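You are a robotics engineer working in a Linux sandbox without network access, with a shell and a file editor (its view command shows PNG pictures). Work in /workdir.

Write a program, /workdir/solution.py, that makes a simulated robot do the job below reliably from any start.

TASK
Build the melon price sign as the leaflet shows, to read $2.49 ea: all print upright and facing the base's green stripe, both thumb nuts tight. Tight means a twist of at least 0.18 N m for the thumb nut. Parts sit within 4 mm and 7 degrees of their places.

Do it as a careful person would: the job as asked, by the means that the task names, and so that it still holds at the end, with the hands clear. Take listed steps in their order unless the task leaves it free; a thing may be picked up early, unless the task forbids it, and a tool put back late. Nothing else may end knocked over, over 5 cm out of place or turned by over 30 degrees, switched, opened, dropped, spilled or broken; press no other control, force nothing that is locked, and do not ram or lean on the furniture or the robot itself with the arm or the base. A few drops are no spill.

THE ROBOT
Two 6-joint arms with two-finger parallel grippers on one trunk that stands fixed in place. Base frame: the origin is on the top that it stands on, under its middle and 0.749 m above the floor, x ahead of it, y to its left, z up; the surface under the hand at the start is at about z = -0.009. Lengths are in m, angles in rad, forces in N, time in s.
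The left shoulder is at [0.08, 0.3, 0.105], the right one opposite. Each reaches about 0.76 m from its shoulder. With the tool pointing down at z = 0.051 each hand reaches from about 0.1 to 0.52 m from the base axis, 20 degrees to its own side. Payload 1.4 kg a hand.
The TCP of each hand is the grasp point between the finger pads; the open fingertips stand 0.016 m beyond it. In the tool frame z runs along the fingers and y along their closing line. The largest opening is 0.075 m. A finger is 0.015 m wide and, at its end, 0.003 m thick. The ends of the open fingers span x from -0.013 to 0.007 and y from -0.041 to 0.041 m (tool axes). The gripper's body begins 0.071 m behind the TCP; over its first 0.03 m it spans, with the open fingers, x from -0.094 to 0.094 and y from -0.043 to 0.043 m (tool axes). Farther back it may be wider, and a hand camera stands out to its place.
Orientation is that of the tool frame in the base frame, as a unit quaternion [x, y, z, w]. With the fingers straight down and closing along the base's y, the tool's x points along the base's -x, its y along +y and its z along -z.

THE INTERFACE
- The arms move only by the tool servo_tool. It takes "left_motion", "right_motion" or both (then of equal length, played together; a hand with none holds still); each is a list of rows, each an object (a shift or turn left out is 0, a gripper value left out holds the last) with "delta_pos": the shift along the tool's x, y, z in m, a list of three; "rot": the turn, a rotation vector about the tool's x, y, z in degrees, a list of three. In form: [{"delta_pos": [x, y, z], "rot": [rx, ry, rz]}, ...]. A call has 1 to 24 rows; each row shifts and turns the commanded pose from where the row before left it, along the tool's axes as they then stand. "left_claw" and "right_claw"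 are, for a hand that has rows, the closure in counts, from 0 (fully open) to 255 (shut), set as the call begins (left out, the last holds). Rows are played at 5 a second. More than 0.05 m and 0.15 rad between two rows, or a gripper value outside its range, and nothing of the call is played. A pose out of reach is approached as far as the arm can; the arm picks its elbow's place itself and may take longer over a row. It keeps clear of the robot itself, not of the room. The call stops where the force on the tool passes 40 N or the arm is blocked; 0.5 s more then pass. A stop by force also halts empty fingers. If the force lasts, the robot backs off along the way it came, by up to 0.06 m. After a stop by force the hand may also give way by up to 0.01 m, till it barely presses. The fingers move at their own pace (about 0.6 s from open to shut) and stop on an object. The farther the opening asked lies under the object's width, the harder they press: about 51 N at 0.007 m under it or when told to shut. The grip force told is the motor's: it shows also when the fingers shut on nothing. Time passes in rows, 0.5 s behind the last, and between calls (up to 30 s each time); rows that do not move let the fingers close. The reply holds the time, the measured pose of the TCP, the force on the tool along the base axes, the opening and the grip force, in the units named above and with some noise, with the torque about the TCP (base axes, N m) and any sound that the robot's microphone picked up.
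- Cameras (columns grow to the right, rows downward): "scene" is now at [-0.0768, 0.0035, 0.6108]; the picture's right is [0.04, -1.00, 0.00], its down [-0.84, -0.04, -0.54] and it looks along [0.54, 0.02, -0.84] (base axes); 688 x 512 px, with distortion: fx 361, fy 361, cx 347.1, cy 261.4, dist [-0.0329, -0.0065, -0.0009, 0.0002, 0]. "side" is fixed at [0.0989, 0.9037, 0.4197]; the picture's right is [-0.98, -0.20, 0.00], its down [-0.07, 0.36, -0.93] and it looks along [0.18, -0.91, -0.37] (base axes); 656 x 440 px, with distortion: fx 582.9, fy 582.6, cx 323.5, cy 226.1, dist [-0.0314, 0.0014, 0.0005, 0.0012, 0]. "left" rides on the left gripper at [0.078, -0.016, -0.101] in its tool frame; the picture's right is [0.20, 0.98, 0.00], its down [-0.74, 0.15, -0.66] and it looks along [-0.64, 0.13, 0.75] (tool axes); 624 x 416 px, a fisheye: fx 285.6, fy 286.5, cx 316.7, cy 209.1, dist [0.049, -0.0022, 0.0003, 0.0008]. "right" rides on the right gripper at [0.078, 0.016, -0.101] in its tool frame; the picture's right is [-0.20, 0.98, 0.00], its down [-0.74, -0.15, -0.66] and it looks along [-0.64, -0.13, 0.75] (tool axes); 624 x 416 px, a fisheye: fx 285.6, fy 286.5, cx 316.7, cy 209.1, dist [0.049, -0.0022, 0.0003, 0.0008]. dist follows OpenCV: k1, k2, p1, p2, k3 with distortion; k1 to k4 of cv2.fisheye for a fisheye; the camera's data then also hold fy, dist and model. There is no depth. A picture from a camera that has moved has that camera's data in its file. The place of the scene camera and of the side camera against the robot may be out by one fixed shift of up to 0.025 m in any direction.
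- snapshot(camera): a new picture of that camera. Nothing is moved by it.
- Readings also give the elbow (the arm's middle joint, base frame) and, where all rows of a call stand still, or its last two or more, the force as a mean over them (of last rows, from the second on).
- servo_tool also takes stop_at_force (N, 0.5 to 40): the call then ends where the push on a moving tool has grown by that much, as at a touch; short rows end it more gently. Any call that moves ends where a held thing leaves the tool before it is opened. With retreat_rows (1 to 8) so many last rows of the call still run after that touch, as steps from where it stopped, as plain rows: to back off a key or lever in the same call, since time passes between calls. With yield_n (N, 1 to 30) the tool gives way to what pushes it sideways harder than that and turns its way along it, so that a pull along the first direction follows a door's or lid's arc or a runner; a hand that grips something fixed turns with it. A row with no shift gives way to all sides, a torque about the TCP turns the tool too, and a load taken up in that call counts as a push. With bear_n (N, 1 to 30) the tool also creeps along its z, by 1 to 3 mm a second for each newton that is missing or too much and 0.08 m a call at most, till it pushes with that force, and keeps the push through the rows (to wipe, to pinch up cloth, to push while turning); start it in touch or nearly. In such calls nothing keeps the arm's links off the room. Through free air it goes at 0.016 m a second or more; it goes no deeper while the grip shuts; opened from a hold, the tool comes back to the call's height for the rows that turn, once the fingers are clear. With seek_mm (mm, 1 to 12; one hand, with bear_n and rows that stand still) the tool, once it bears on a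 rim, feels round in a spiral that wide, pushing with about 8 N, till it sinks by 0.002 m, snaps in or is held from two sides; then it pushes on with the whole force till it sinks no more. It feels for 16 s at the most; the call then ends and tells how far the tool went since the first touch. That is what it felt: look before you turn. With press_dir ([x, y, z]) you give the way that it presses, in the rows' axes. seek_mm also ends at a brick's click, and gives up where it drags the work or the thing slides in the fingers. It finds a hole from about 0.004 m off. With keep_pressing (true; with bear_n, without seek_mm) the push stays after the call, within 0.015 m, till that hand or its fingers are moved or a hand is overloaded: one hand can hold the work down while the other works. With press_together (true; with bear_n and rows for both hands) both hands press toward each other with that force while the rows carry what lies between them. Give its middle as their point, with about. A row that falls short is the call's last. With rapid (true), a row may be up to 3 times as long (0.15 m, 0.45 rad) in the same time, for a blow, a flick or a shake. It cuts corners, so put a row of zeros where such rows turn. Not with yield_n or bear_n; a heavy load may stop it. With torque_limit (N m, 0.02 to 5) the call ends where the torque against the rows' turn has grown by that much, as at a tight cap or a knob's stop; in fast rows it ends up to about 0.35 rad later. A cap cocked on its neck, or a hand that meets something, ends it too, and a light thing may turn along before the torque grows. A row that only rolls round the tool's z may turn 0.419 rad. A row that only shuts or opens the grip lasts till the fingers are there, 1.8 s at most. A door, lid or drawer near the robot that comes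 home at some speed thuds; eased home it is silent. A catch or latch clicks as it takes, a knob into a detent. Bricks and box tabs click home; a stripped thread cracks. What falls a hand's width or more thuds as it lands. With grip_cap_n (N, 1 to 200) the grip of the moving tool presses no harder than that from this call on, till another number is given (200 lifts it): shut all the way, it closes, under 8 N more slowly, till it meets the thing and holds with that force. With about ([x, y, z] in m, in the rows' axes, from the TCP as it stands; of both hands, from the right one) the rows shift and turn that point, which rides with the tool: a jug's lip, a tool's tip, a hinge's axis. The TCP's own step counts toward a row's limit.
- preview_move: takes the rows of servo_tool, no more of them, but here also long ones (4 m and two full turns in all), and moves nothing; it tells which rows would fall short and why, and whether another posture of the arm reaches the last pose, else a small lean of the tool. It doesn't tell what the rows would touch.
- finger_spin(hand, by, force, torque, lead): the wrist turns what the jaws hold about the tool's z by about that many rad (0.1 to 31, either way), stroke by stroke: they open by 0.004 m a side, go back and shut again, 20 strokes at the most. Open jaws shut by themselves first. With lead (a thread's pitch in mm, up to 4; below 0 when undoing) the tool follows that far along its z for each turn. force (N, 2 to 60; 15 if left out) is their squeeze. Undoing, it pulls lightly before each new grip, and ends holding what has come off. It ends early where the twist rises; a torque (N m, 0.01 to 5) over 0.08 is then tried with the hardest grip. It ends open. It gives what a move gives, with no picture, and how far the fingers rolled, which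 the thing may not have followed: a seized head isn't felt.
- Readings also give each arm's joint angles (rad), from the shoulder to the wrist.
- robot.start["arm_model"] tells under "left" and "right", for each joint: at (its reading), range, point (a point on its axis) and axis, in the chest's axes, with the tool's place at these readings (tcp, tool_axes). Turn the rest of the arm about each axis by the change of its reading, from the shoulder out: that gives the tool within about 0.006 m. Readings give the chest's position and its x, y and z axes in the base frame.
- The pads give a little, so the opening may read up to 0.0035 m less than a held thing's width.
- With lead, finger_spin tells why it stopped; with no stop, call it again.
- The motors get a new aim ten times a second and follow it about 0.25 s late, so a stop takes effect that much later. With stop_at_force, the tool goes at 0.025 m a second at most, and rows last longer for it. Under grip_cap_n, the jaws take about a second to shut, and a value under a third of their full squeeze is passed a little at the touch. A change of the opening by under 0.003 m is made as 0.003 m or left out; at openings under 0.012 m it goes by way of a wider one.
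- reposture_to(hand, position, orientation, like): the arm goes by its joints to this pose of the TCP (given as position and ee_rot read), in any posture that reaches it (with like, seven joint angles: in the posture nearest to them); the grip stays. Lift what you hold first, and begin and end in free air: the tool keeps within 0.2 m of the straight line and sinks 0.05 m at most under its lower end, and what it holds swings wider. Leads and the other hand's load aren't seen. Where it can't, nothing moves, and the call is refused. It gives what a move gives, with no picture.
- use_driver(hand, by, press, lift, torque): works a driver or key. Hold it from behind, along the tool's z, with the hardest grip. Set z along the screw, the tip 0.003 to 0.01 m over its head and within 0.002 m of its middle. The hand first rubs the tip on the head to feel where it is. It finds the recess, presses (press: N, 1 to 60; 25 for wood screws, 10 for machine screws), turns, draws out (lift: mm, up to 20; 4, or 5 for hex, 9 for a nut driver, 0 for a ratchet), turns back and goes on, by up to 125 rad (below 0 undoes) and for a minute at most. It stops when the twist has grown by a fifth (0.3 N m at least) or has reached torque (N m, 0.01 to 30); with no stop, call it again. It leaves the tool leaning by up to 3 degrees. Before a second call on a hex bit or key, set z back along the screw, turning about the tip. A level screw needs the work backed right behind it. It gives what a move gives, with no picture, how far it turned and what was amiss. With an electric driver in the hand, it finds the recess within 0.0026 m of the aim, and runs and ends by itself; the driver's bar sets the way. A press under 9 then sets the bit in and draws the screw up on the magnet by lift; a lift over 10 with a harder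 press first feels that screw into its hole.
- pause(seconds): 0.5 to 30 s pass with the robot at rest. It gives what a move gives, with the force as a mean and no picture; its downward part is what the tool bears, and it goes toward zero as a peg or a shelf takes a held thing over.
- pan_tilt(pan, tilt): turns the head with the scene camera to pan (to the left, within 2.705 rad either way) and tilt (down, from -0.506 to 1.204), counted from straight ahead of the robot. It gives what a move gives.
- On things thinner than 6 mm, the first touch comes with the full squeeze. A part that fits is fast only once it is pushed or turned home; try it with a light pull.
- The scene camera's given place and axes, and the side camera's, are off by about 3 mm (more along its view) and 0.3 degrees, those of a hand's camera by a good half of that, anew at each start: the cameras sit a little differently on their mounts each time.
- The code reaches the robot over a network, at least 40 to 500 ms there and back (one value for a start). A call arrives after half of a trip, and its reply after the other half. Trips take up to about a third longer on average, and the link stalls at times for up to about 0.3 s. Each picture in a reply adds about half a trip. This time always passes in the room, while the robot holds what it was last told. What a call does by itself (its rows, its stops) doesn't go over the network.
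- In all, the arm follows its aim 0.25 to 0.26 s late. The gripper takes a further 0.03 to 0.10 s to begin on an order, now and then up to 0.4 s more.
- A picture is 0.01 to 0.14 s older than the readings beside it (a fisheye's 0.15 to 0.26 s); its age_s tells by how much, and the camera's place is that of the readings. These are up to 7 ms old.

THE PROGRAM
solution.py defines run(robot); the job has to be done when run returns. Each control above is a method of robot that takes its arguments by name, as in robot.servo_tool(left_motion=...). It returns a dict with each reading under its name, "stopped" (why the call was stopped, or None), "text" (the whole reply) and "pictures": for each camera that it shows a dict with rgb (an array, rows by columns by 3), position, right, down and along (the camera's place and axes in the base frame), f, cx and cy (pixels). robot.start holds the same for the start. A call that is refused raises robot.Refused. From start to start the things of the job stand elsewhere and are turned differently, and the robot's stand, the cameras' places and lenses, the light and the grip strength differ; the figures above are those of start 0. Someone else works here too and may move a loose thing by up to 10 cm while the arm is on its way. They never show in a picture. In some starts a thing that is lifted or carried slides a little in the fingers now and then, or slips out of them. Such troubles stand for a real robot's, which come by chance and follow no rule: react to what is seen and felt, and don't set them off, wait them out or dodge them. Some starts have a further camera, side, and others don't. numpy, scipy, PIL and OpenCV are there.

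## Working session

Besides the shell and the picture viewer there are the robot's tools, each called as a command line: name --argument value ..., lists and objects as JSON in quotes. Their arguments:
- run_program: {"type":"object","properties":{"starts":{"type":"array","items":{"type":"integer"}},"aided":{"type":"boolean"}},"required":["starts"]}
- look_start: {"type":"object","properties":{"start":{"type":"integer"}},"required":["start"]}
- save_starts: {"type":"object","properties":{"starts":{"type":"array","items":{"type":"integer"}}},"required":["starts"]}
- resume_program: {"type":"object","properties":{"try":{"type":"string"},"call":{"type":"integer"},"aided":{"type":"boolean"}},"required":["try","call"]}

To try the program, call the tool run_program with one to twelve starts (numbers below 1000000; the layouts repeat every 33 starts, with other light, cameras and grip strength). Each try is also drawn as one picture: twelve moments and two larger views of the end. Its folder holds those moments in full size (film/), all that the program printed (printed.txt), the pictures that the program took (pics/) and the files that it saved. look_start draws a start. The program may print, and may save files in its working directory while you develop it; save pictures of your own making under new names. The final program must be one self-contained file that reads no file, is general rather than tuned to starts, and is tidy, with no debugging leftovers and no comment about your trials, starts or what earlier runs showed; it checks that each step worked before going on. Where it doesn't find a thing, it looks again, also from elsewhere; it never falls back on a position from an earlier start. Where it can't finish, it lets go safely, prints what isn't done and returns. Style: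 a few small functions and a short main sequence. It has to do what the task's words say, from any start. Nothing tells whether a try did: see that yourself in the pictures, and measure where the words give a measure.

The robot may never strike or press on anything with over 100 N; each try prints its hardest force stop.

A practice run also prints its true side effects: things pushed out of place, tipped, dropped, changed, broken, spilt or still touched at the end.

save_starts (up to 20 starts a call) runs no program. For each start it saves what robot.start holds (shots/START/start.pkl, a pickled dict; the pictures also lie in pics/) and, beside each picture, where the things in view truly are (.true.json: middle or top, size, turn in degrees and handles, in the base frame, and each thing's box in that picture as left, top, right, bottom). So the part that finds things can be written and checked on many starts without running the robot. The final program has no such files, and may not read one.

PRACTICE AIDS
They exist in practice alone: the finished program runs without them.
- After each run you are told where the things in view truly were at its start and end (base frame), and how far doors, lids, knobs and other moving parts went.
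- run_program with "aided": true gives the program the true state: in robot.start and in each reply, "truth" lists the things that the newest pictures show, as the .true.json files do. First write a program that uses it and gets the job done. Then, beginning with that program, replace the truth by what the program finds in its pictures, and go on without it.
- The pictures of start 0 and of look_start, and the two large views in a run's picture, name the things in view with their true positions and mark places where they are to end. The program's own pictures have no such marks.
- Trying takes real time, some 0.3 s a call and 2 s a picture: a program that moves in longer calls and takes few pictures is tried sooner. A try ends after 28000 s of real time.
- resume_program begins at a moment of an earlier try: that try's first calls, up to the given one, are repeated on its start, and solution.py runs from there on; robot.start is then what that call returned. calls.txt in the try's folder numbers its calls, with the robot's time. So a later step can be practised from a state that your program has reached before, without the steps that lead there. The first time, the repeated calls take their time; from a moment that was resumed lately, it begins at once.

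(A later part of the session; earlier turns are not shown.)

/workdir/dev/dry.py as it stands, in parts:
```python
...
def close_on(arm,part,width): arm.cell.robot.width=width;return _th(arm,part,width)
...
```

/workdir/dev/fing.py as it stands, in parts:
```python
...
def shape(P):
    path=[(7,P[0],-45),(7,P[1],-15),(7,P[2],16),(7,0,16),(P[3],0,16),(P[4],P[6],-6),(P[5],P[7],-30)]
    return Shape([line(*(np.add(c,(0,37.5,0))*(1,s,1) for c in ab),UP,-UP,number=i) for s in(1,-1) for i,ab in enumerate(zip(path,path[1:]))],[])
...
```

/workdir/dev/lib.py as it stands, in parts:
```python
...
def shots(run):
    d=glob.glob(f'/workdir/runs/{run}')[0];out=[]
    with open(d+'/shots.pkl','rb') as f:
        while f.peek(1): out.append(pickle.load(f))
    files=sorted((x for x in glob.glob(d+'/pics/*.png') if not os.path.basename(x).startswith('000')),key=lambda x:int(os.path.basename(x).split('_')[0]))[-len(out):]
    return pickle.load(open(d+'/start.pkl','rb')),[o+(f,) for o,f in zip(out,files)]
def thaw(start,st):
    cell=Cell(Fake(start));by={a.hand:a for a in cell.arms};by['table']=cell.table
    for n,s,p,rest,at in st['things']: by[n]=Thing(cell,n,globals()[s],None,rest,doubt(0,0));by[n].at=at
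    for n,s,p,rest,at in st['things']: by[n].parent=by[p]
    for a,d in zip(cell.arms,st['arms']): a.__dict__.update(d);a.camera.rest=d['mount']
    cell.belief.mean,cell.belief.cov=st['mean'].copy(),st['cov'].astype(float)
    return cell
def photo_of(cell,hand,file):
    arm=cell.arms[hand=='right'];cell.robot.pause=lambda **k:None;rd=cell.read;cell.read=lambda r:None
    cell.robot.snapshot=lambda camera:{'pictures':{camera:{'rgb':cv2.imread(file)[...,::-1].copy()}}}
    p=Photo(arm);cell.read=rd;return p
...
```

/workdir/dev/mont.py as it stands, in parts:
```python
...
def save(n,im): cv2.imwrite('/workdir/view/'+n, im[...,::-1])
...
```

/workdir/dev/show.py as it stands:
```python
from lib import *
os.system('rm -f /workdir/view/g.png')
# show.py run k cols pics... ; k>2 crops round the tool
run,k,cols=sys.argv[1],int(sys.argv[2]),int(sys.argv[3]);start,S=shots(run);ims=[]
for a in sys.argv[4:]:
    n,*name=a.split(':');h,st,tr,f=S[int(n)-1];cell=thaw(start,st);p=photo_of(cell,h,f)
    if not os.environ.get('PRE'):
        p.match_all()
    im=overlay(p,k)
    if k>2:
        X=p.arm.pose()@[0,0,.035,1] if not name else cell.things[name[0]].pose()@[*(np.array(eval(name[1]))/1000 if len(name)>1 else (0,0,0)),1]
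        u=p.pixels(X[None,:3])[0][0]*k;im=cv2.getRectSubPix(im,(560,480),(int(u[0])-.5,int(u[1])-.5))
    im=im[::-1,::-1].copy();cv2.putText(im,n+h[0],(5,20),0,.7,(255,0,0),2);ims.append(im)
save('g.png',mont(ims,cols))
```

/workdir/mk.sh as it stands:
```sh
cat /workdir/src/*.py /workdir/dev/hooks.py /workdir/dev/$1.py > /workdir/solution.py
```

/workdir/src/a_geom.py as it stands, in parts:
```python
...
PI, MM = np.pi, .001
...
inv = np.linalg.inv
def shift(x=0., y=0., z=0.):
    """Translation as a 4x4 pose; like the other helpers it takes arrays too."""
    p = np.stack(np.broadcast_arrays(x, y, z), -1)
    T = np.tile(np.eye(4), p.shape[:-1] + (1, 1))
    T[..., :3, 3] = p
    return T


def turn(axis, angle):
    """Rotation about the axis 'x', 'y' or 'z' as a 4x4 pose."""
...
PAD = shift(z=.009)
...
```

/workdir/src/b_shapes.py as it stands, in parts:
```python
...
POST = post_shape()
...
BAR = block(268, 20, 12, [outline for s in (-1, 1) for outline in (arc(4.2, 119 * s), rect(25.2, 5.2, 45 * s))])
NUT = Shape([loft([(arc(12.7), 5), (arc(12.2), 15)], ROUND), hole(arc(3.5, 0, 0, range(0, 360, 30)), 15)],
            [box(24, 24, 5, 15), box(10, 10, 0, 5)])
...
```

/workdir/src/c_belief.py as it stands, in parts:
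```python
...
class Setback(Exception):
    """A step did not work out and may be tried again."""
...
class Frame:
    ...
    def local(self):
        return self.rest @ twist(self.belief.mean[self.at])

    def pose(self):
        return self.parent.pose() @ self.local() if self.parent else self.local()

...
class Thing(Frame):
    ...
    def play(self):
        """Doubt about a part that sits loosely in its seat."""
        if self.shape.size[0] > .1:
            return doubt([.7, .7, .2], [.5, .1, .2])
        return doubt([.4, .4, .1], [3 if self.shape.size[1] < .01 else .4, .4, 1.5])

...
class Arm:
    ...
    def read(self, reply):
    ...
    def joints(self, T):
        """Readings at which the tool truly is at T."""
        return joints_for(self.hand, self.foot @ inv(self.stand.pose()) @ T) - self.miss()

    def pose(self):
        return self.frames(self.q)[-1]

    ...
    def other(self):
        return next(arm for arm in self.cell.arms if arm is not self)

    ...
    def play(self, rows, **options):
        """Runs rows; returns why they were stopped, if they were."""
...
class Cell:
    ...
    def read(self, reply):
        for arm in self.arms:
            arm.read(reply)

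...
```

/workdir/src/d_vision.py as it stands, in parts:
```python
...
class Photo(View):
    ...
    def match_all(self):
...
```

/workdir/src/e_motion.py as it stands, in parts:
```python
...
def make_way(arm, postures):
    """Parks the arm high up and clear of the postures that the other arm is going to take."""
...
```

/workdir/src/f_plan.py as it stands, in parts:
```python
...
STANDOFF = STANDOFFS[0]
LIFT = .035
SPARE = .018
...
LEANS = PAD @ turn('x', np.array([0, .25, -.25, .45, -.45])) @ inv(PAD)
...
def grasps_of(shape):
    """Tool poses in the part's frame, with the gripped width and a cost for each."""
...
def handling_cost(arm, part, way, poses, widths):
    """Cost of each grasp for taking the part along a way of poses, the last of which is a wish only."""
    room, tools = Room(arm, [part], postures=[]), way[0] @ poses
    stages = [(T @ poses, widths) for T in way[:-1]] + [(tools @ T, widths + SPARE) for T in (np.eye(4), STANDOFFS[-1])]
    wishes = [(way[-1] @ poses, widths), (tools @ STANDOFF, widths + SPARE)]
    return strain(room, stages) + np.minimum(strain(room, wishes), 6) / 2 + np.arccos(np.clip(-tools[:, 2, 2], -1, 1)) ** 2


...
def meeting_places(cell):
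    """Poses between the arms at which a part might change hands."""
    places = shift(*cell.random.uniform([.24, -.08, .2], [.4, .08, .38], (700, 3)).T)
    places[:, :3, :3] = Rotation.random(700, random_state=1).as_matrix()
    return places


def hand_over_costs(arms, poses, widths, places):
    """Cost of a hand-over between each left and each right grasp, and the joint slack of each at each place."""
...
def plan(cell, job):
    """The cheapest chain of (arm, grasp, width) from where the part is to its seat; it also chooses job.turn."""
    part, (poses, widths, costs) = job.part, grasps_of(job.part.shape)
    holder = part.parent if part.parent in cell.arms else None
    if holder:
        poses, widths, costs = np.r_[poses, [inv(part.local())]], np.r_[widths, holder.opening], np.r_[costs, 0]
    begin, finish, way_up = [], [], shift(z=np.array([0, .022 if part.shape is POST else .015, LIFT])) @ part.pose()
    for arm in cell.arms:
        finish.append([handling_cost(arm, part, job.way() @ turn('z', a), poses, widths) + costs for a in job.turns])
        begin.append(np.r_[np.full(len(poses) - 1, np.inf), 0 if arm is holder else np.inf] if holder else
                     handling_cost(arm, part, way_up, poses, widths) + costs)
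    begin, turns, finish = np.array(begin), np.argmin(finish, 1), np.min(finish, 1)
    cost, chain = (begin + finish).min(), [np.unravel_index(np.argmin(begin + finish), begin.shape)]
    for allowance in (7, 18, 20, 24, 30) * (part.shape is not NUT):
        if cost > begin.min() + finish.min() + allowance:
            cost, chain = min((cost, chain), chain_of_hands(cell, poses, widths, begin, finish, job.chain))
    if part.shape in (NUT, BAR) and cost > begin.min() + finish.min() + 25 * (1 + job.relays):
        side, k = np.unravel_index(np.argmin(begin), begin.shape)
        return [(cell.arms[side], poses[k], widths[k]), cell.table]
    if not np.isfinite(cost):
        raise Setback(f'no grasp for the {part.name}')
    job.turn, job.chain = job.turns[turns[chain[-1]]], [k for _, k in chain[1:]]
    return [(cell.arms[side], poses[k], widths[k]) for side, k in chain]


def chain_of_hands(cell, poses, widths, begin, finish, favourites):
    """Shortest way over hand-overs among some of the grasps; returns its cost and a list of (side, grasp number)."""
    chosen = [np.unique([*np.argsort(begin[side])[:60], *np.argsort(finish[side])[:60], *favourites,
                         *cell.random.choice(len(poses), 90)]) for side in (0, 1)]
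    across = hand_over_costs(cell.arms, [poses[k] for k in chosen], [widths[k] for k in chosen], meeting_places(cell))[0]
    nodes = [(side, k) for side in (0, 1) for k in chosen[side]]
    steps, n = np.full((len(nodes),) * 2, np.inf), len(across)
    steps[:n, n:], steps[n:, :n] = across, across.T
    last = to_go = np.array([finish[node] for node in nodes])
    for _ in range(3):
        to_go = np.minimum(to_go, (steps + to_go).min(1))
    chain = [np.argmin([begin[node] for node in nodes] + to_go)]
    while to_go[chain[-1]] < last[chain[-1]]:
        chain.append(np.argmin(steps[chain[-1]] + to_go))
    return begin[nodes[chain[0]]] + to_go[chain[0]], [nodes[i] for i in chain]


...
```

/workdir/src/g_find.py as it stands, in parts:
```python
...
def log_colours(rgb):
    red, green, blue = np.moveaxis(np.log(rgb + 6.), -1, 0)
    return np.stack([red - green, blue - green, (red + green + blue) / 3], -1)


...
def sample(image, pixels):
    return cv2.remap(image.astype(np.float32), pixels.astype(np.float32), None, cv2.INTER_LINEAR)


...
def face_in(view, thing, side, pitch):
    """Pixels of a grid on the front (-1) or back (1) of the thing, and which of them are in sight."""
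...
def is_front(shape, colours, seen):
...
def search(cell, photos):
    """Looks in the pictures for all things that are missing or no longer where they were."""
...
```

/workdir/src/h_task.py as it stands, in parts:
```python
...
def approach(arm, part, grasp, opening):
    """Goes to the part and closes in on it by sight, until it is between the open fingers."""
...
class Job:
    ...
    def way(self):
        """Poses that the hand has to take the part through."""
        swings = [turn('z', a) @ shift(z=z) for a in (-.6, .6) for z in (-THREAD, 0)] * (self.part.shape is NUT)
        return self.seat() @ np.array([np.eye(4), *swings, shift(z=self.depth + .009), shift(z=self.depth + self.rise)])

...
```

```bash
cd /workdir && ./ed <<'E'
@@ f span
def plan(cell, job):
==
def viewpoints
==
def pick_costs(job, poses, widths):
    """Cost of each grasp for each arm to pick the part up; for a part far off it chooses a job.lean of the hand."""
    part = job.part
    way_up = shift(z=np.array([0, .022 if part.shape is POST else .015, LIFT])) @ part.pose()
    for job.lean in LEANS[:1 if isinstance(part.parent, Thing) else None]:
        costs = np.array([handling_cost(arm, part, way_up, poses @ job.lean, widths) for arm in part.cell.arms])
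        if np.isfinite(costs).sum() > 3:
            break
    return costs


def plan(cell, job):
    """The cheapest chain of (arm, grasp, width) from where the part is to its seat; it also chooses job.turn."""
    part, (poses, widths, costs) = job.part, grasps_of(job.part.shape)
    if part.parent in cell.arms:
        poses, widths, costs = np.r_[poses, [inv(part.local())]], np.r_[widths, part.parent.opening], np.r_[costs, 0]
        begin = np.full((2, len(poses)), np.inf)
        begin[cell.arms.index(part.parent), -1] = 0
    else:
        begin = pick_costs(job, poses, widths) + costs
    finish = [[handling_cost(arm, part, job.way() @ turn('z', a), poses, widths) for a in job.turns] for arm in cell.arms]
    turns, finish = np.argmin(finish, 1), np.min(finish, 1) + costs
    cost, chain = (begin + finish).min(), [np.unravel_index(np.argmin(begin + finish), begin.shape)]
    for allowance in (7, 18, 20, 24, 30) * (part.shape is not NUT):
        if cost > begin.min() + finish.min() + allowance:
            cost, chain = min((cost, chain), chain_of_hands(cell, (poses, widths, costs), begin, finish, job.chain))
    if part.shape in (NUT, BAR) and cost > begin.min() + finish.min() + 25 * (1 + job.relays):
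        side, k = np.unravel_index(np.argmin(begin), begin.shape)
        return [(cell.arms[side], poses[k], widths[k]), cell.table]
    if not np.isfinite(cost):
        raise Setback(f'no grasp for the {part.name}')
    job.turn, job.chain = job.turns[turns[chain[-1]]], [k for _, k in chain[1:]]
    return [(cell.arms[side], poses[k], widths[k]) for side, k in chain]


def chain_of_hands(cell, grasps, begin, finish, favourites):
    """Shortest way over hand-overs among some of the grasps; returns its cost and a list of (side, grasp number)."""
    poses, widths, costs = grasps
    chosen = [np.unique([*np.argsort(begin[side])[:60], *np.argsort(finish[side])[:60], *favourites,
                         *np.argsort((1 + costs) * cell.random.random(len(poses)))[:90]]) for side in (0, 1)]
    across = hand_over_costs(cell.arms, [poses[k] for k in chosen], [widths[k] for k in chosen], meeting_places(cell))[0]
    nodes = [(side, k) for side in (0, 1) for k in chosen[side]]
    steps, n = np.full((len(nodes),) * 2, np.inf), len(across)
    steps[:n, n:], steps[n:, :n] = across + costs[chosen[1]] / 2, across.T + costs[chosen[0]] / 2
    last = to_go = np.array([finish[node] for node in nodes])
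    for _ in range(3):
        to_go = np.minimum(to_go, (steps + to_go).min(1))
    chain = [np.argmin([begin[node] for node in nodes] + to_go)]
    while to_go[chain[-1]] < last[chain[-1]]:
        chain.append(np.argmin(steps[chain[-1]] + to_go))
    return begin[nodes[chain[0]]] + to_go[chain[0]], [nodes[i] for i in chain]
@@ c sub
        self.name, self.shape, self.homes, self.unread = name, shape, [], False
==
        self.cell, self.name, self.shape, self.homes, self.unread = cell, name, shape, [], False
@@ h span
def take_hold(arm, part, grasp, width):
==
    close_on(arm, part, width)
==
def take_hold(arm, part, grasp, width, lean=np.eye(4)):
    approach(arm, part, grasp @ lean, min(width + SPARE, .075))
@@ h span
def pick(arm, part, grasp, width):
==
    for T in (shift(z=.008)
==
def pick(arm, part, grasp, width, lean):
    make_way(arm.other(), [arm.joints(part.pose() @ grasp @ lean @ STANDOFF)])
    part.homes = [(part.parent, part.local(), 2 * part.play())]
    take_hold(arm, part, grasp, width, lean)
@@ h sub
            pick(arm, job.part, *grip)
==
            pick(arm, job.part, *grip, job.lean)
@@ h sub
        self.turn, self.long, self.cameras, self.chain, self.relays = 0, half > .1, [], [], 0
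==
        self.turn, self.lean, self.long, self.cameras, self.chain, self.relays = 0, LEANS[0], half > .1, [], [], 0
E
sh mk.sh m3; cd dev; cat dryall.sh; timeout 550 sh dryall.sh "[3,14,15,32]"
```

```text
(python3 dry.py "$1[::2]" > /tmp/dry0.txt 2>&1) & python3 dry.py "$1[1::2]" > /tmp/dry1.txt 2>&1; wait
cat /tmp/dry0.txt /tmp/dry1.txt | grep -o "^[0-9][0-9]* \|!!.*\|.*Error.*" | sed "s/array//g; s/\['fetch', 'plan', 'plan'\]//" | tr '\n' ' ' | sed 's/!!/\n!!/g'
3  15  14  32  
```

```bash
cat /tmp/dry0.txt /tmp/dry1.txt | cut -c1-400
```

```text
3 view 3.7 $:r-15 2.:r0 4:r-10 9:l-30 ea:l-15 post1:r-53>l-140>r-20 post2:l-25 view 2.8 origi:r-25 namep:r-30 cross:r-30 nut1:r15>T nut1:r-20 r144/14 nut2:r-20 r144/14 melon:r30>l-160>r-35 start:l-53>r160>l-53 sim 1069 s, cpu 52 s
15 view 4.6 $:l-15 2.:l-15 4:l-20 9:r-45 ea:r-40 post1:l-20 post2:l-15>r-140>l-45 view 5.4 origi:r15 namep:r25 cross:l-30 nut1:l-45 l123/14 nut2:r-20 r144/14 melon:l-25 start:l-40 sim 892 s, cpu 39 s
14 view 2.8 $:r-5 2.:r0 4:r-15>l-120>r-10 9:r-15>l-120>r-5 ea:l0>r-140>l-25 post1:l10>r-140>l-68 post2:l-30 view 4.8 origi:r-20 namep:r-30 cross:r-40 nut1:r-30 r82/19 nut2:r-20 r144/14 melon:r30>l180>r-35 start:l-45>r160>l-45 sim 1143 s, cpu 53 s
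32 view 3.9 $:r-10 2.:r-20 4:r-20 9:r-15 ea:r-15 post1:l-30 post2:r-30 view 2.4 origi:r15 namep:r15 cross:r-25 nut1:r-20 r130/14 nut2:r-20 r144/14 melon:l-40 start:r-25 sim 852 s, cpu 33 s
```

run_program --starts '[100,102,104,106,108,114]'

```text
start 100: the program ran to its end; ended at 2709 s after 1713 calls; force stops 0; side effects: none; picture: runs/018_start100/film.png
truly, at the start (base frame, m): sign base middle [0.289, 0.038, 0.005], turned -80.0 degrees; nine tile middle [0.203, 0.394, 0.033], turned -95.0 degrees; dollar tile middle [0.199, 0.34, 0.033], turned -95.0 degrees; two tile middle [0.19, 0.232, 0.033], turned -95.0 degrees; each tile middle [0.269, 0.334, 0.065], turned -95.0 degrees; four tile middle [0.264, 0.281, 0.065], turned -95.0 degrees; grooved post middle [0.452, 0.333, 0.081], turned -83.0 degrees; grooved post middle [0.459, 0.273, 0.081], turned -83.0 degrees; origin strip middle [0.427, -0.266, 0.002], turned -94.0 degrees; name panel middle [0.321, -0.28, 0.021], turned -86.0 degrees; cross bar middle [0.483, -0.349, -0.001], turned 92.0 degrees; melon topper middle [0.477, 0.123, 0.03], turned -83.0 degrees; star topper middle [0.467, 0.204, 0.042], turned -83.0 degrees; thumb nut middle [0.192, -0.226, 0.001], turned -101.0 degrees; thumb nut middle [0.416, -0.089, 0.001], turned 27.0 degrees; panel holder middle [0.296, -0.281, 0.0], turned -86.0 degrees
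truly, at the end (base frame, m): sign base middle [0.289, 0.038, 0.005], turned -80.0 degrees; nine tile middle [0.296, -0.002, 0.039], turned -80.0 degrees; dollar tile middle [0.274, 0.119, 0.039], turned -79.0 degrees; two tile middle [0.281, 0.078, 0.039], turned -79.0 degrees; each tile middle [0.303, -0.043, 0.039], turned -80.0 degrees; four tile middle [0.289, 0.038, 0.039], turned -80.0 degrees; grooved post middle [0.268, 0.152, 0.081], turned -81.0 degrees; grooved post middle [0.309, -0.076, 0.081], turned 100.0 degrees; origin strip middle [0.289, 0.038, 0.083], turned -80.0 degrees; name panel middle [0.289, 0.038, 0.116], turned -80.0 degrees; cross bar middle [0.29, 0.039, 0.146], turned -80.0 degrees; melon topper middle [0.282, 0.084, 0.165], turned -80.0 degrees; star topper middle [0.3, -0.005, 0.177], turned -80.0 degrees; thumb nut middle [0.31, -0.079, 0.159], turned -45.0 degrees; five tile middle [0.273, 0.388, 0.065], turned -95.0 degrees; three tile middle [0.26, 0.227, 0.065], turned -95.0 degrees
The sign is built.

start 102: the program ran to its end; ended at 1258 s after 728 calls; force stops 0; side effects: sign post1 is still touched; picture: runs/018_start102/film.png
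truly, at the start (base frame, m): sign base middle [0.276, -0.22, 0.009], turned 91.0 degrees; nine tile middle [0.227, 0.191, 0.037], turned -120.0 degrees; dollar tile middle [0.2, 0.144, 0.037], turned -120.0 degrees; two tile middle [0.146, 0.051, 0.037], turned -120.0 degrees; each tile middle [0.261, 0.109, 0.069], turned -120.0 degrees; four tile middle [0.234, 0.063, 0.069], turned -120.0 degrees; grooved post middle [0.446, 0.143, 0.085], turned -89.0 degrees; grooved post middle [0.447, 0.083, 0.085], turned -89.0 degrees; origin strip middle [0.267, -0.547, 0.014], turned -78.0 degrees; name panel middle [0.315, -0.536, 0.024], turned -78.0 degrees; cross bar middle [0.454, -0.468, 0.003], turned -100.0 degrees; melon topper middle [0.45, -0.069, 0.034], turned -89.0 degrees; star topper middle [0.448, 0.013, 0.045], turned -89.0 degrees; thumb nut middle [0.152, -0.308, 0.004], turned -6.0 degrees; thumb nut middle [0.413, -0.283, 0.004], turned -146.0 degrees; five tile middle [0.288, 0.156, 0.069], turned -120.0 degrees
truly, at the end (base frame, m): sign base middle [0.276, -0.22, 0.009], turned 91.0 degrees; nine tile middle [0.275, -0.179, 0.043], turned 91.0 degrees; dollar tile middle [0.277, -0.301, 0.043], turned 91.0 degrees; two tile middle [0.277, -0.261, 0.043], turned 91.0 degrees; each tile middle [0.274, -0.138, 0.043], turned 91.0 degrees; four tile middle [0.276, -0.22, 0.043], turned 91.0 degrees; grooved post middle [0.134, 0.17, 0.08], turned -120.0 degrees; grooved post middle [0.424, 0.089, 0.085], turned -87.0 degrees; origin strip middle [0.267, -0.547, 0.014], turned -78.0 degrees; name panel middle [0.315, -0.536, 0.024], turned -78.0 degrees; cross bar middle [0.454, -0.468, 0.003], turned -100.0 degrees; melon topper middle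 [0.437, -0.061, 0.034], turned -87.0 degrees; star topper middle [0.431, 0.021, 0.045], turned -87.0 degrees; thumb nut middle [0.152, -0.308, 0.004], turned -6.0 degrees; thumb nut middle [0.413, -0.283, 0.004], turned -146.0 degrees; post holder middle [0.434, 0.049, 0.009], turned -87.0 degrees
tile 9: the right arm fell short
tile 9: the left arm fell short
tile 9: the left arm fell short
post 1: the post 1 is not between the fingers
post 1: the post 1 is not between the fingers
post 1: no room to open the right hand
post 1: no room to open the right hand
post 1: no free way for the right arm
post 1: no free way for the right arm
post 1: no room to open the right hand
Not done (no room to open the right hand): post 1, post 2, origin strip, name panel, cross bar, nut 1, nut 2, melon topper, star topper

start 104: the program ran to its end; ended at 2503 s after 1928 calls; force stops 0; side effects: none; picture: runs/018_start104/film.png
truly, at the start (base frame, m): sign base middle [0.137, 0.021, 0.003], turned -93.0 degrees; nine tile middle [0.199, 0.401, 0.031], turned -100.0 degrees; dollar tile middle [0.19, 0.348, 0.031], turned -100.0 degrees; two tile middle [0.172, 0.241, 0.031], turned -100.0 degrees; each tile middle [0.259, 0.336, 0.063], turned -100.0 degrees; four tile middle [0.25, 0.283, 0.063], turned -100.0 degrees; grooved post middle [0.381, 0.257, 0.079], turned -87.0 degrees; grooved post middle [0.384, 0.197, 0.079], turned -87.0 degrees; origin strip middle [0.272, -0.203, 0.008], turned -72.0 degrees; name panel middle [0.319, -0.188, 0.018], turned -72.0 degrees; cross bar middle [0.407, -0.244, -0.003], turned -88.0 degrees; melon topper middle [0.391, 0.046, 0.028], turned -87.0 degrees; star topper middle [0.388, 0.128, 0.039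], turned -87.0 degrees; thumb nut middle [0.289, 0.082, -0.002], turned -76.0 degrees; thumb nut middle [0.285, -0.383, -0.002], turned 121.0 degrees; three tile middle [0.241, 0.23, 0.063], turned -100.0 degrees
truly, at the end (base frame, m): sign base middle [0.137, 0.021, 0.003], turned -94.0 degrees; nine tile middle [0.134, -0.02, 0.037], turned -93.0 degrees; dollar tile middle [0.142, 0.104, 0.037], turned -94.0 degrees; two tile middle [0.14, 0.062, 0.037], turned -94.0 degrees; each tile middle [0.132, -0.06, 0.037], turned -94.0 degrees; four tile middle [0.137, 0.022, 0.037], turned -93.0 degrees; grooved post middle [0.13, -0.094, 0.079], turned 86.0 degrees; grooved post middle [0.144, 0.137, 0.079], turned -94.0 degrees; origin strip middle [0.137, 0.021, 0.081], turned 87.0 degrees; name panel middle [0.137, 0.021, 0.113], turned 87.0 degrees; cross bar middle [0.136, 0.021, 0.144], turned -93.0 degrees; melon topper middle [0.133, -0.024, 0.163], turned 86.0 degrees; star topper middle [0.136, 0.066, 0.174], turned 87.0 degrees; thumb nut middle [0.13, -0.097, 0.157], turned 131.0 degrees; thumb nut middle [0.144, 0.14, 0.157], turned -84.0 degrees; five tile middle [0.267, 0.389, 0.063], turned -99.0 degrees
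post 1: the post 1 is not between the fingers
melon topper: the melon topper does not go in
The sign is built.

start 106: the program ran to its end; ended at 2591 s after 1683 calls; force stops 0; side effects: none; picture: runs/018_start106/film.png
truly, at the start (base frame, m): sign base middle [0.348, 0.0, 0.012], turned -178.0 degrees; nine tile middle [0.259, 0.346, 0.04], turned -70.0 degrees; dollar tile middle [0.278, 0.295, 0.04], turned -70.0 degrees; two tile middle [0.315, 0.193, 0.04], turned -70.0 degrees; each tile middle [0.343, 0.319, 0.072], turned -70.0 degrees; four tile middle [0.362, 0.268, 0.072], turned -70.0 degrees; grooved post middle [0.508, 0.362, 0.088], turned -105.0 degrees; grooved post middle [0.493, 0.304, 0.088], turned -105.0 degrees; origin strip middle [0.367, -0.218, 0.009], turned 74.0 degrees; name panel middle [0.281, -0.278, 0.027], turned -97.0 degrees; cross bar middle [0.441, -0.317, 0.006], turned 95.0 degrees; melon topper middle [0.455, 0.157, 0.037], turned -105.0 degrees; star topper middle [0.475, 0.236, 0.048], turned -105.0 degrees; thumb nut middle [0.361, 0.111, 0.007], turned -156.0 degrees; thumb nut middle [0.115, -0.173, 0.007], turned -136.0 degrees; three tile middle [0.38, 0.217, 0.072], turned -70.0 degrees
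truly, at the end (base frame, m): sign base middle [0.348, 0.0, 0.012], turned -178.0 degrees; nine tile middle [0.307, -0.002, 0.046], turned -178.0 degrees; dollar tile middle [0.43, 0.003, 0.046], turned -178.0 degrees; two tile middle [0.389, 0.002, 0.046], turned -178.0 degrees; each tile middle [0.266, -0.003, 0.046], turned -178.0 degrees; four tile middle [0.348, 0.0, 0.046], turned -178.0 degrees; grooved post middle [0.464, 0.004, 0.088], turned -178.0 degrees; grooved post middle [0.232, -0.004, 0.088], turned 2.0 degrees; origin strip middle [0.348, 0.0, 0.09], turned 2.0 degrees; name panel middle [0.347, 0.0, 0.122], turned -178.0 degrees; cross bar middle [0.347, 0.0, 0.153], turned -179.0 degrees; melon topper middle [0.392, 0.003, 0.172], turned -179.0 degrees; star topper middle [0.302, 0.002, 0.183], turned -179.0 degrees; thumb nut middle [0.467, 0.004, 0.168], turned -153.0 degrees; thumb nut middle [0.229, -0.004, 0.166], turned -89.0 degrees; five tile middle [0.325, 0.37, 0.072], turned -70.0 degrees
The sign is built.

start 108: the program ran to its end; ended at 1717 s after 1428 calls; force stops 0; side effects: none; picture: runs/018_start108/film.png
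truly, at the start (base frame, m): sign base middle [0.206, -0.204, 0.006], turned -87.0 degrees; nine tile middle [0.17, 0.151, 0.034], turned -66.0 degrees; dollar tile middle [0.192, 0.102, 0.034], turned -66.0 degrees; two tile middle [0.235, 0.003, 0.034], turned -66.0 degrees; each tile middle [0.256, 0.13, 0.066], turned -66.0 degrees; four tile middle [0.278, 0.081, 0.066], turned -66.0 degrees; grooved post middle [0.41, 0.073, 0.082], turned -86.0 degrees; grooved post middle [0.414, 0.013, 0.082], turned -86.0 degrees; origin strip middle [0.075, -0.568, 0.003], turned -79.0 degrees; name panel middle [0.301, -0.529, 0.021], turned -89.0 degrees; cross bar middle [0.522, -0.565, 0.0], turned 21.0 degrees; melon topper middle [0.424, -0.138, 0.031], turned -86.0 degrees; star topper middle [0.419, -0.057, 0.042], turned -86.0 degrees; thumb nut middle [0.399, -0.357, 0.001], turned 2.0 degrees; thumb nut middle [0.328, -0.219, 0.001], turned 86.0 degrees; five tile middle [0.234, 0.18, 0.066], turned -66.0 degrees
truly, at the end (base frame, m): sign base middle [0.202, -0.207, 0.006], turned -87.0 degrees; nine tile middle [0.203, -0.248, 0.04], turned -87.0 degrees; dollar tile middle [0.198, -0.125, 0.04], turned -87.0 degrees; two tile middle [0.2, -0.166, 0.04], turned -87.0 degrees; each tile middle [0.207, -0.288, 0.04], turned -87.0 degrees; four tile middle [0.202, -0.207, 0.04], turned -87.0 degrees; grooved post middle [0.196, -0.091, 0.082], turned -87.0 degrees; grooved post middle [0.207, -0.323, 0.082], turned 93.0 degrees; origin strip middle [0.176, -0.27, 0.054], turned 144.0 degrees; name panel middle [0.301, -0.529, 0.021], turned -89.0 degrees; cross bar middle [0.522, -0.565, 0.0], turned 21.0 degrees; melon topper middle [0.424, -0.138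, 0.031], turned -86.0 degrees; star topper middle [0.418, -0.057, 0.042], turned -86.0 degrees; thumb nut middle [0.399, -0.357, 0.001], turned 2.0 degrees; thumb nut middle [0.328, -0.219, 0.001], turned 86.0 degrees; five tile middle [0.234, 0.18, 0.066], turned -66.0 degrees
origin strip: the origin strip does not go in
origin strip: the origin strip is not between the fingers
origin strip: the origin strip sticks
origin strip: stopped in row 1 (right hand): the held thing left the tool; the commanded pose is now the measured one
origin strip: the origin strip is not between the fingers
origin strip: the origin strip is not between the fingers
origin strip: the origin strip is not between the fingers
Not done (the origin strip is not between the fingers): origin strip, name panel, cross bar, nut 1, nut 2, melon topper, star topper

start 114: the program ran to its end; ended at 1452 s after 1118 calls; force stops 0; side effects: none; picture: runs/018_start114/film.png
truly, at the start (base frame, m): sign base middle [0.304, -0.096, 0.003], turned -79.0 degrees; nine tile middle [0.214, 0.308, 0.031], turned -95.0 degrees; dollar tile middle [0.209, 0.254, 0.031], turned -95.0 degrees; two tile middle [0.2, 0.147, 0.031], turned -95.0 degrees; each tile middle [0.279, 0.248, 0.063], turned -95.0 degrees; four tile middle [0.274, 0.194, 0.063], turned -95.0 degrees; grooved post middle [0.365, 0.288, 0.079], turned -82.0 degrees; grooved post middle [0.374, 0.228, 0.079], turned -82.0 degrees; origin strip middle [0.626, -0.345, 0.0], turned 82.0 degrees; name panel middle [0.38, -0.395, 0.018], turned -74.0 degrees; cross bar middle [0.167, -0.214, -0.003], turned -88.0 degrees; melon topper middle [0.395, 0.078, 0.028], turned -82.0 degrees; star topper middle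 [0.384, 0.159, 0.039], turned -82.0 degrees; thumb nut middle [0.247, 0.072, -0.002], turned -156.0 degrees; thumb nut middle [0.128, 0.018, -0.002], turned 86.0 degrees; five tile middle [0.284, 0.302, 0.063], turned -95.0 degrees
truly, at the end (base frame, m): sign base middle [0.304, -0.096, 0.003], turned -79.0 degrees; nine tile middle [0.313, -0.136, 0.037], turned -79.0 degrees; dollar tile middle [0.288, -0.015, 0.037], turned -79.0 degrees; two tile middle [0.296, -0.056, 0.037], turned -79.0 degrees; each tile middle [0.321, -0.176, 0.037], turned -79.0 degrees; four tile middle [0.304, -0.096, 0.037], turned -79.0 degrees; grooved post middle [0.282, 0.018, 0.079], turned -79.0 degrees; grooved post middle [0.327, -0.21, 0.079], turned 101.0 degrees; origin strip middle [0.668, -0.377, -0.007], turned 89.0 degrees; name panel middle [0.38, -0.395, 0.018], turned -74.0 degrees; cross bar middle [0.167, -0.214, -0.003], turned -88.0 degrees; melon topper middle [0.394, 0.074, 0.028], turned -81.0 degrees; star topper middle [0.381, 0.155, 0.039], turned -81.0 degrees; thumb nut middle [0.247, 0.072, -0.002], turned -156.0 degrees; thumb nut middle [0.128, 0.018, -0.002], turned 86.0 degrees; five tile middle [0.283, 0.302, 0.063], turned -95.0 degrees
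origin strip: the origin strip is not where it was
origin strip: the origin strip is not between the fingers
origin strip: the origin strip is not between the fingers
origin strip: the origin strip is not between the fingers
origin strip: the origin strip is not between the fingers
origin strip: the origin strip is not between the fingers
origin strip: the origin strip is not between the fingers
Not done (the origin strip is not between the fingers): origin strip, name panel, cross bar, nut 1, nut 2, melon topper, star topper
```

View /workdir/runs/018_start100/film.png

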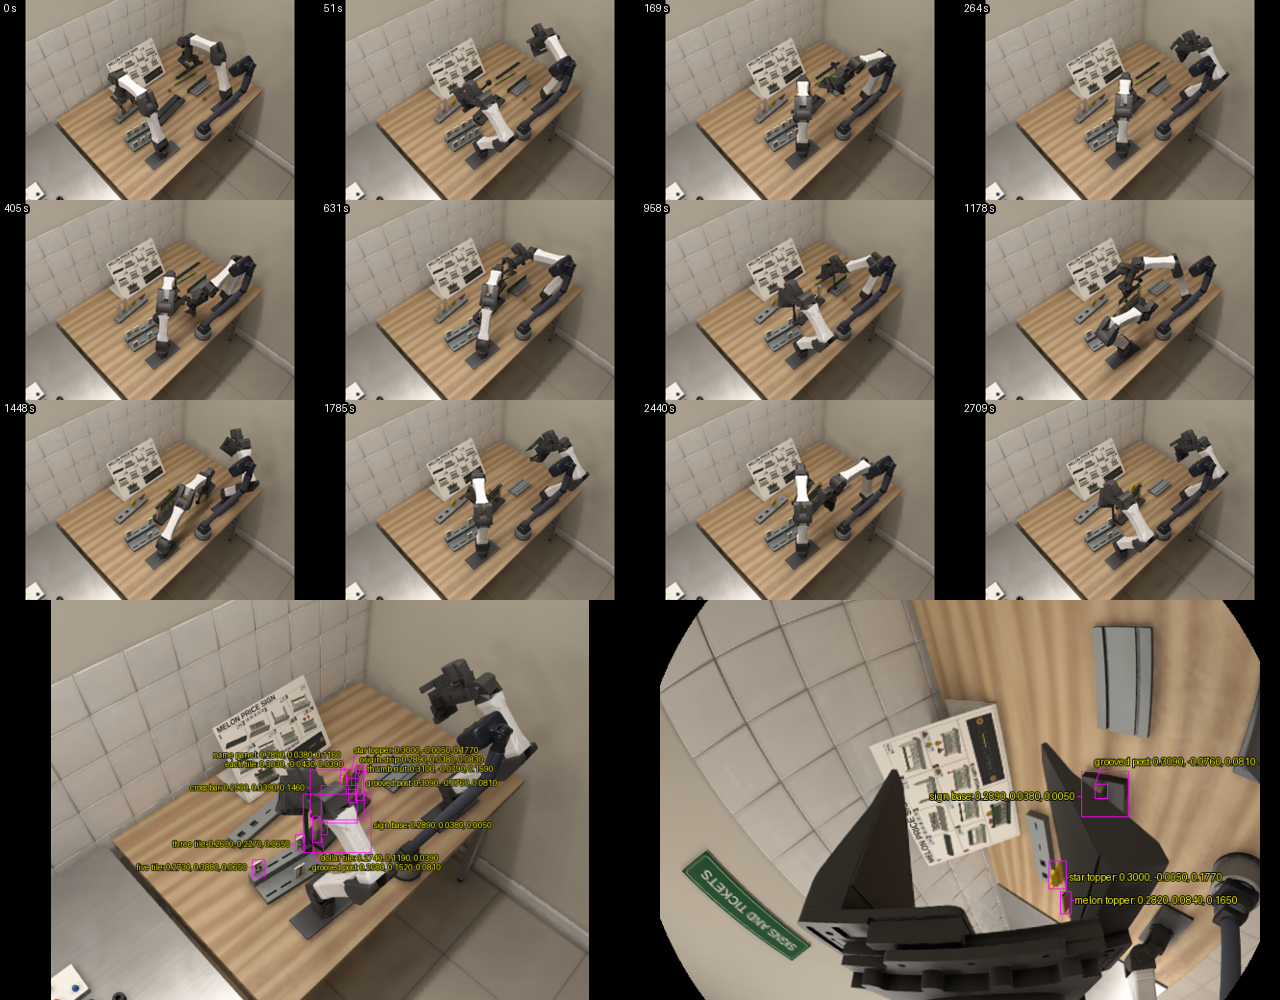

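```bash
cd /workdir/runs; for r in 018_*; do echo $r; grep -h "FACE\|stripe\|ink\|twists\|STROKES" $r/log.txt | sed 's/  */ /g' | cut -c1-170; done
```

```text
018_start100
 118 FACE base 1.00 3.94 1.00 0.96
 118 stripe 0.00 [ -36.7 -65.2 -125.5]
 955 FACE origin strip 1.00 4.69 1.00 0.96
 955 ink 0.24589904
1545 STROKES left 116.88 15.00
1880 twists [ 0. -1. 1. 23. 29. 25. 32. 37. 35. 35. 35. 46. 40.]
2036 STROKES right 137.51 15.00
2379 twists [ 0. 12. 13. 20. 22. 19. 37. 29. 35. 29. 27. 33. 33. 35. 40. 40.]
018_start102
 108 FACE base -1.00 3.49 1.00 0.92
 108 stripe 0.00 [ 3.2 -6.5 -169.4]
018_start104
 107 FACE base 1.00 3.21 0.92 0.69
 107 stripe 0.00 [ 0.9 -0.1 -167.5]
 836 FACE origin strip -1.00 1.93 0.81 1.00
 836 ink 0.17648809
1344 STROKES right 130.63 15.00
1648 twists [ 0. 17. 26. 32. 29. 34. 33. 32. 22. 24. 25. 27. 32. 33. 35. 42. 43.]
1716 STROKES left 130.63 15.00
2017 twists [ 0. 7. 25. 25. 34. 36. 36. 34. 41. 40.]
018_start106
 121 FACE base -1.00 4.08 0.99 0.95
 121 stripe 0.01 [ -2.1 1.2 -144.6]
 883 FACE origin strip 1.00 4.30 1.00 0.94
 883 ink 0.0966547
1568 STROKES left 96.26 40.00
1824 twists [ 0. 12. 30. 40. 57.]
1953 STROKES left 123.76 15.00
2291 twists [ 0. -15. 2. 11. 15. 22. 27. 32. 34. 37. 44.]
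018_start108
 98 FACE base 1.00 4.20 0.97 0.96
 98 stripe 0.00 [ -36.7 -64.9 -153.2]
 659 FACE origin strip -1.00 4.74 1.00 0.70
 659 ink 0.049540155
1524 FACE origin strip 1.00 4.56 0.91 0.55
1524 ink 0.2206101
018_start114
 106 FACE base 1.00 4.00 1.00 0.99
 106 stripe 0.00 [ -40.5 -75.7 -139.9]
 851 FACE origin strip 1.00 5.08 1.00 0.94
 851 ink 0.028443148
```

```bash
cd /workdir; ./lg 018_start104 "choose base" 22 " pic "; echo; ./lg 018_start104 "PLAN post 1" 32
```

```text
 69 choose base [88.4 89.4]
 69 patches tile holder [49.1 38.8 31.2]
 69 choose tile holder [51.8 81.1 35.8 40.1 34.7 34.6]
 69 patches post holder [50.1 37.7 35.7]
 69 choose post holder [42.7 83. 44.6 31. 25.8 29.6]
 69 patches panel holder [57.4]
 69 choose panel holder [77.7 79.8]
 69 patches leaflet [55.9 42.3 40.2]
 69 choose leaflet [57. 88.6 52. 48.1 63.1 48.2]
 69 patches origin strip [33.8]
 69 choose origin strip [92.1]
 69 patches cross bar [62.9 41.1]
 69 choose cross bar [81.6 44.4]
 69 patches nut 1 [49.4 47.2]
 69 choose nut 1 [87.4 88.9]
 69 patches nut 2 [49.6]
 69 choose nut 2 [87.4]
 107 FACE base 1.00 3.21 0.92 0.69
 107 stripe 0.00 [ 0.9 -0.1 -167.5]
 107 PLAN tile $ call 54 [('left', [0.0, 0.054], 0)] 0.22
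 132 GRIP 4.10
 137 PLAN tile $ call 75 [('left', [0.0, 0.054], 0)] 0.14

 523 PLAN post 1 call 414 [('left', [0.0, 0.095], -20)] 0.12
 534 moved post 1 [17.1 37.4 7.4 41.1] [ -1.7 -1.8 -0.9 15.6 -19. -201. ]
 534 moved base [37. 71.4 21.7 71.6] [-4.3 2.5 -0. 0. 0. -2.7]
 534 pic 121 l [-1.9 -0.4 0.8] base:27/41
 544 moved panel holder [14.1 39.2 10.6 37.9] [-5.4 4.2 -0. 0. -0. 28.3]
 544 moved nut 1 [ 6.5 11.4 3.8 11.9] [ 0.3 5.1 -0. -0. -0. -1.9]
 544 pic 122 l [-1.2 1.9 -0.6] base:28/44
 556 pic 123 l [ 21.4 -37. 24.1] tholder:7/25 post1:17/42 base:24/36 nut1:3/12 instrip:0/5
 562 GRIP 0.00
 565 SETBACK the post 1 is not between the fingers
 626 choose base [64.4]
 626 choose tile holder [86.3]
 626 choose post holder [45.8]
 626 choose panel holder [84.9]
 626 choose leaflet [89.2]
 626 choose cross bar [81.7]
 626 choose nut 1 [89.6]
 626 choose nut 2 [85.1]
 626 patches base [61.2]
 626 choose base [64.6 64.1]
 626 patches post holder [50.1 32.9 31.5]
 626 choose post holder [40.1 75.3]
 626 PLAN post 1 call 485 [('left', [0.0, 0.095], -15)] 0.12
 639 moved post 1 [24.2 61.4 13.8 57.3] [ 1.2 1.2 0.9 10.4 28.9 -2.5]
 639 pic 138 l [ 0.5 -0.6 0.1] base:29/33
 642 pic 139 l [0.1 0.3 0.1] base:29/33
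 645 pic 140 l [0.1 0.1 0.2] base:28/31
 649 GRIP 17.60
 654 pic 141 l [-0. -0.7 -0.1] post1:58/68 base:29/32
 654 PLAN post 1 call 503 [('left', [-0.0, 0.095], -15)] 0.08
 666 pic 142 l [0.1 0. 0. ] post1:61/71 base:13/23
 666 .. [ 5.9 -2.5 64.2] [ 5.9 -2.3 64.8] [0.2, 1.1, -0.8]
```

```bash
cd /workdir/dev; python show.py 018_start104 1 2 17 121 122 123
```

```text
(no output)
```

View /workdir/view/g.png

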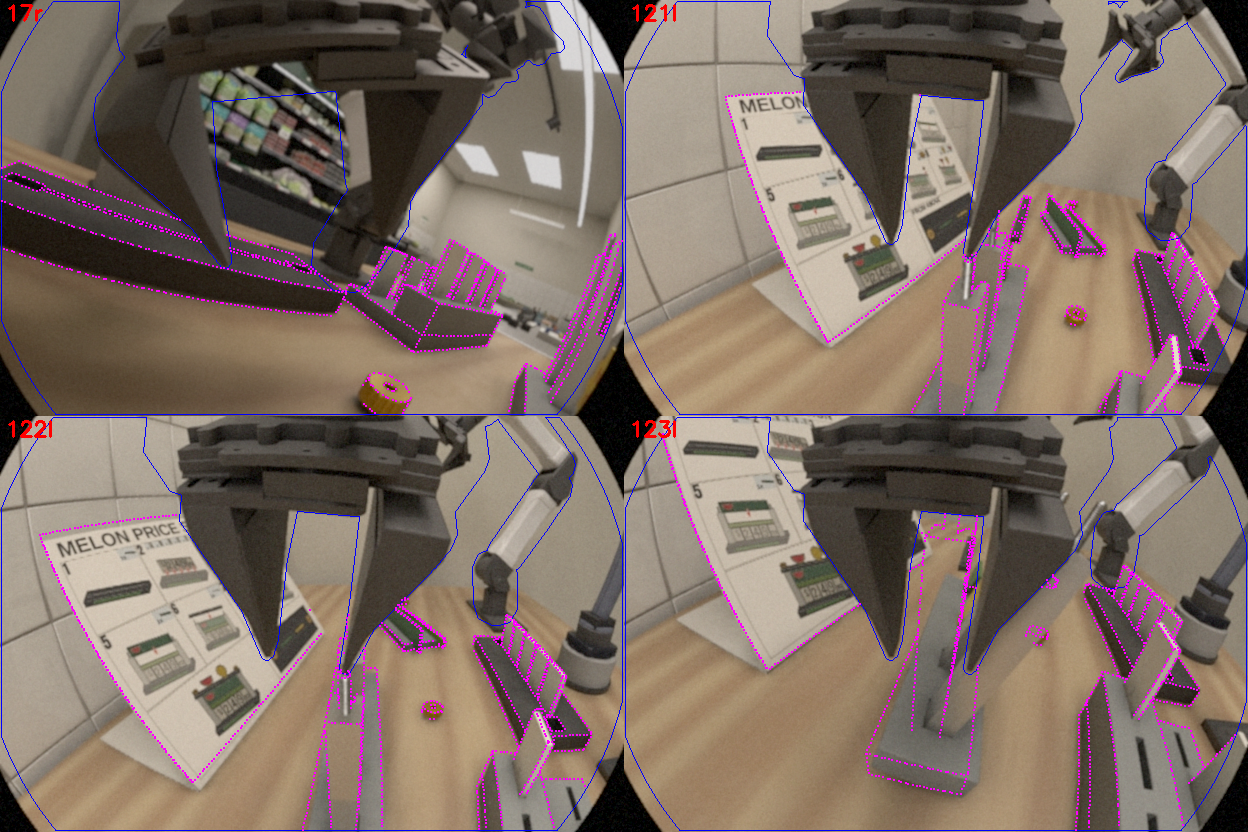

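```bash
cd /workdir/dev; cat > rel.py <<'E'
from lib import *
run,name=sys.argv[1:3];start,S=shots(run)
for n in sys.argv[3:]:
    h,st,tr,f=S[int(n)-1];cell=thaw(start,st);p=photo_of(cell,h,f);t=cell.things[name]
    for k in range(2):
        G=inv(t.pose())@p.arm.pose()@PAD;print(n,h[0],st['calls'],G[:3,3]*1000,G[:3,2],G[:3,1],p.arm.q,'%.1f'%(p.arm.opening*1000));p.match_all()
E
python rel.py 018_start104 "post 1" 121 122 123; sed -n 415,432p ../runs/018_start104/calls.txt | cut -c1-200
```

```text
121 l 419 [  2.07  10.99 176.68] [ 0.44  0.13 -0.89] [0.   0.99 0.14] [ 0.03  0.11  1.5   1.31 -0.47 -1.33] 36.0
121 l 419 [ -3.02  18.85 177.69] [ 0.43  0.18 -0.89] [-0.21  0.97  0.1 ] [ 0.03  0.11  1.5   1.31 -0.47 -1.33] 36.0
122 l 425 [  4.12  16.62 172.86] [ 0.43  0.13 -0.9 ] [0.01 0.99 0.15] [-0.    0.11  1.52  1.33 -0.47 -1.54] 35.8
122 l 425 [  2.96  17.72 177.3 ] [ 0.42  0.17 -0.89] [-0.03  0.98  0.17] [-0.    0.11  1.52  1.33 -0.47 -1.54] 35.8
123 l 432 [-8.51  1.49 90.85] [ 0.32 -0.02 -0.95] [ 0.01  1.   -0.02] [-0.04  0.21  1.71  1.22 -0.36 -1.51] 36.0
123 l 432 [-11.11   2.06  90.89] [ 0.32 -0.02 -0.95] [ 0.01  1.   -0.02] [-0.04  0.21  1.71  1.22 -0.36 -1.51] 36.0
415 527.0 s servo_tool
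416 528.3 s servo_tool
417 532.9 s servo_tool
418 534.1 s pause
419 534.2 s snapshot
420 537.4 s servo_tool
421 539.1 s servo_tool
422 540.9 s servo_tool
423 542.8 s servo_tool
424 543.9 s pause
425 544.0 s snapshot
426 546.6 s servo_tool
427 548.6 s servo_tool
428 550.5 s servo_tool
429 552.6 s servo_tool
430 555.1 s servo_tool
431 556.2 s pause
432 556.4 s snapshot
```

```bash
cd /workdir/dev; cat > face.py <<'E'
from lib import *
import re
ims=[]
for d in sorted(sum((glob.glob(f'/workdir/runs/{r}_*') for r in sys.argv[1:]),[])):
    L=open(d+'/log.txt').read().split('\n');start,S=shots(os.path.basename(d));last=0
    for l in L:
        m=re.search(r' pic (\d+)',l)
        if m: last=int(m[1])
        m=re.search(r'FACE (.*?) (-?1)\.00',l)
        if m and m[1]!='base':
            h,st,tr,f=S[last-1];cell=thaw(start,st);p=photo_of(cell,h,f).match_all();t=cell.things[m[1]]
            px,seen=face_in(p,t,int(m[2]),MM/2);im=sample(p.rgb,px);im[~seen]*=.3
            o=np.zeros((im.shape[0]+3,640,3),np.uint8);o[:-3,:im.shape[1]]=np.clip(im*1.5,0,255);cv2.putText(o,'%s %d %s'%(d[-3:],last,is_front(t.shape,log_colours(sample(p.rgb,px)),seen)),(440,20),0,.5,(255,255,255));ims.append(o)
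save('g.png',np.vstack(ims))
E
python face.py 018; cd ..; ./lg 018_start102 "PLAN tile 9" 200 " pic \| \.\. \|down\|moved\|push\|choose\|patches" | head -40
```

```text
 397 PLAN tile 9 call 287 [('left', [0.0, 0.054], -30)] 0.18
 420 GRIP 4.00
 426 PLAN tile 9 call 306 [('left', [-0.0, 0.054], -30)] 0.10
 445 right hand out of reach, approached as far as the arm can: row 10 (row 10: the arm would meet the other arm; short by 0.004 m and 0.017 rad)
 449 SETBACK the right arm fell short
 461 PLAN tile 9 call 325 [('left', [0.001, 0.056], -29)] 0.11
 471 SETBACK the left arm fell short
 481 PLAN tile 9 call 335 [('left', [0.001, 0.06], -29)] 0.11
 491 SETBACK the left arm fell short
 570 PLAN tile 9 call 389 [('left', [0.003, 0.06], -30)] 0.12
 601 STEP (0,)
 642 SITS [ -0.5 0.1 -12. ] [ -0.5 0.2 -12. ]
 642 PLAN tile ea call 446 [('left', [0.0, 0.034], -25)] 0.19
 667 GRIP 4.20
 672 PLAN tile ea call 465 [('left', [-0.001, 0.034], -25)] 0.10
 698 STEP (0,)
 737 SITS [ -0.2 -0.2 -12. ] [ -0.2 0.1 -11.9]
 737 PLAN post 1 call 518 [('right', [0.0, 0.125], -60), ('left', [0.0, 0.06], -140), ('right', [0.0, 0.095], -20)] 0.96
 772 GRIP 5.90
 775 SETBACK the post 1 is not between the fingers
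 845 PLAN post 1 call 590 [('right', [0.0, 0.125], -60), ('left', [0.0, 0.06], -120), ('right', [0.0, 0.095], -20)] 1.98
 877 GRIP 5.90
 879 SETBACK the post 1 is not between the fingers
 943 SETBACK no room to open the right hand
1008 SETBACK no room to open the right hand
1008 PLAN post 1 call 658 [('left', [0.0, 0.06], 68), ('right', [0.0, 0.095], 45)] 3.14
1060 GRIP 17.70
1066 PLAN post 1 call 680 [('left', [0.0, 0.06], 67), ('right', [0.0, 0.025], 160), ('left', [0.0, 0.125], -68)] 2.35
1093 SETBACK no free way for the right arm
1102 PLAN post 1 call 688 [('left', [0.0, 0.06], 67), ('right', [0.0, 0.095], 45)] 1.60
1138 SETBACK no free way for the right arm
1213 SETBACK no room to open the right hand
1243 the left forearm leant on something, up to 7 N
1244 the left forearm leant on something, up to 7 N
1247 the left forearm leant on something, up to 18 N
1249 the left forearm leant on something, up to 18 N
1250 the left forearm leant on something, up to 15 N
```

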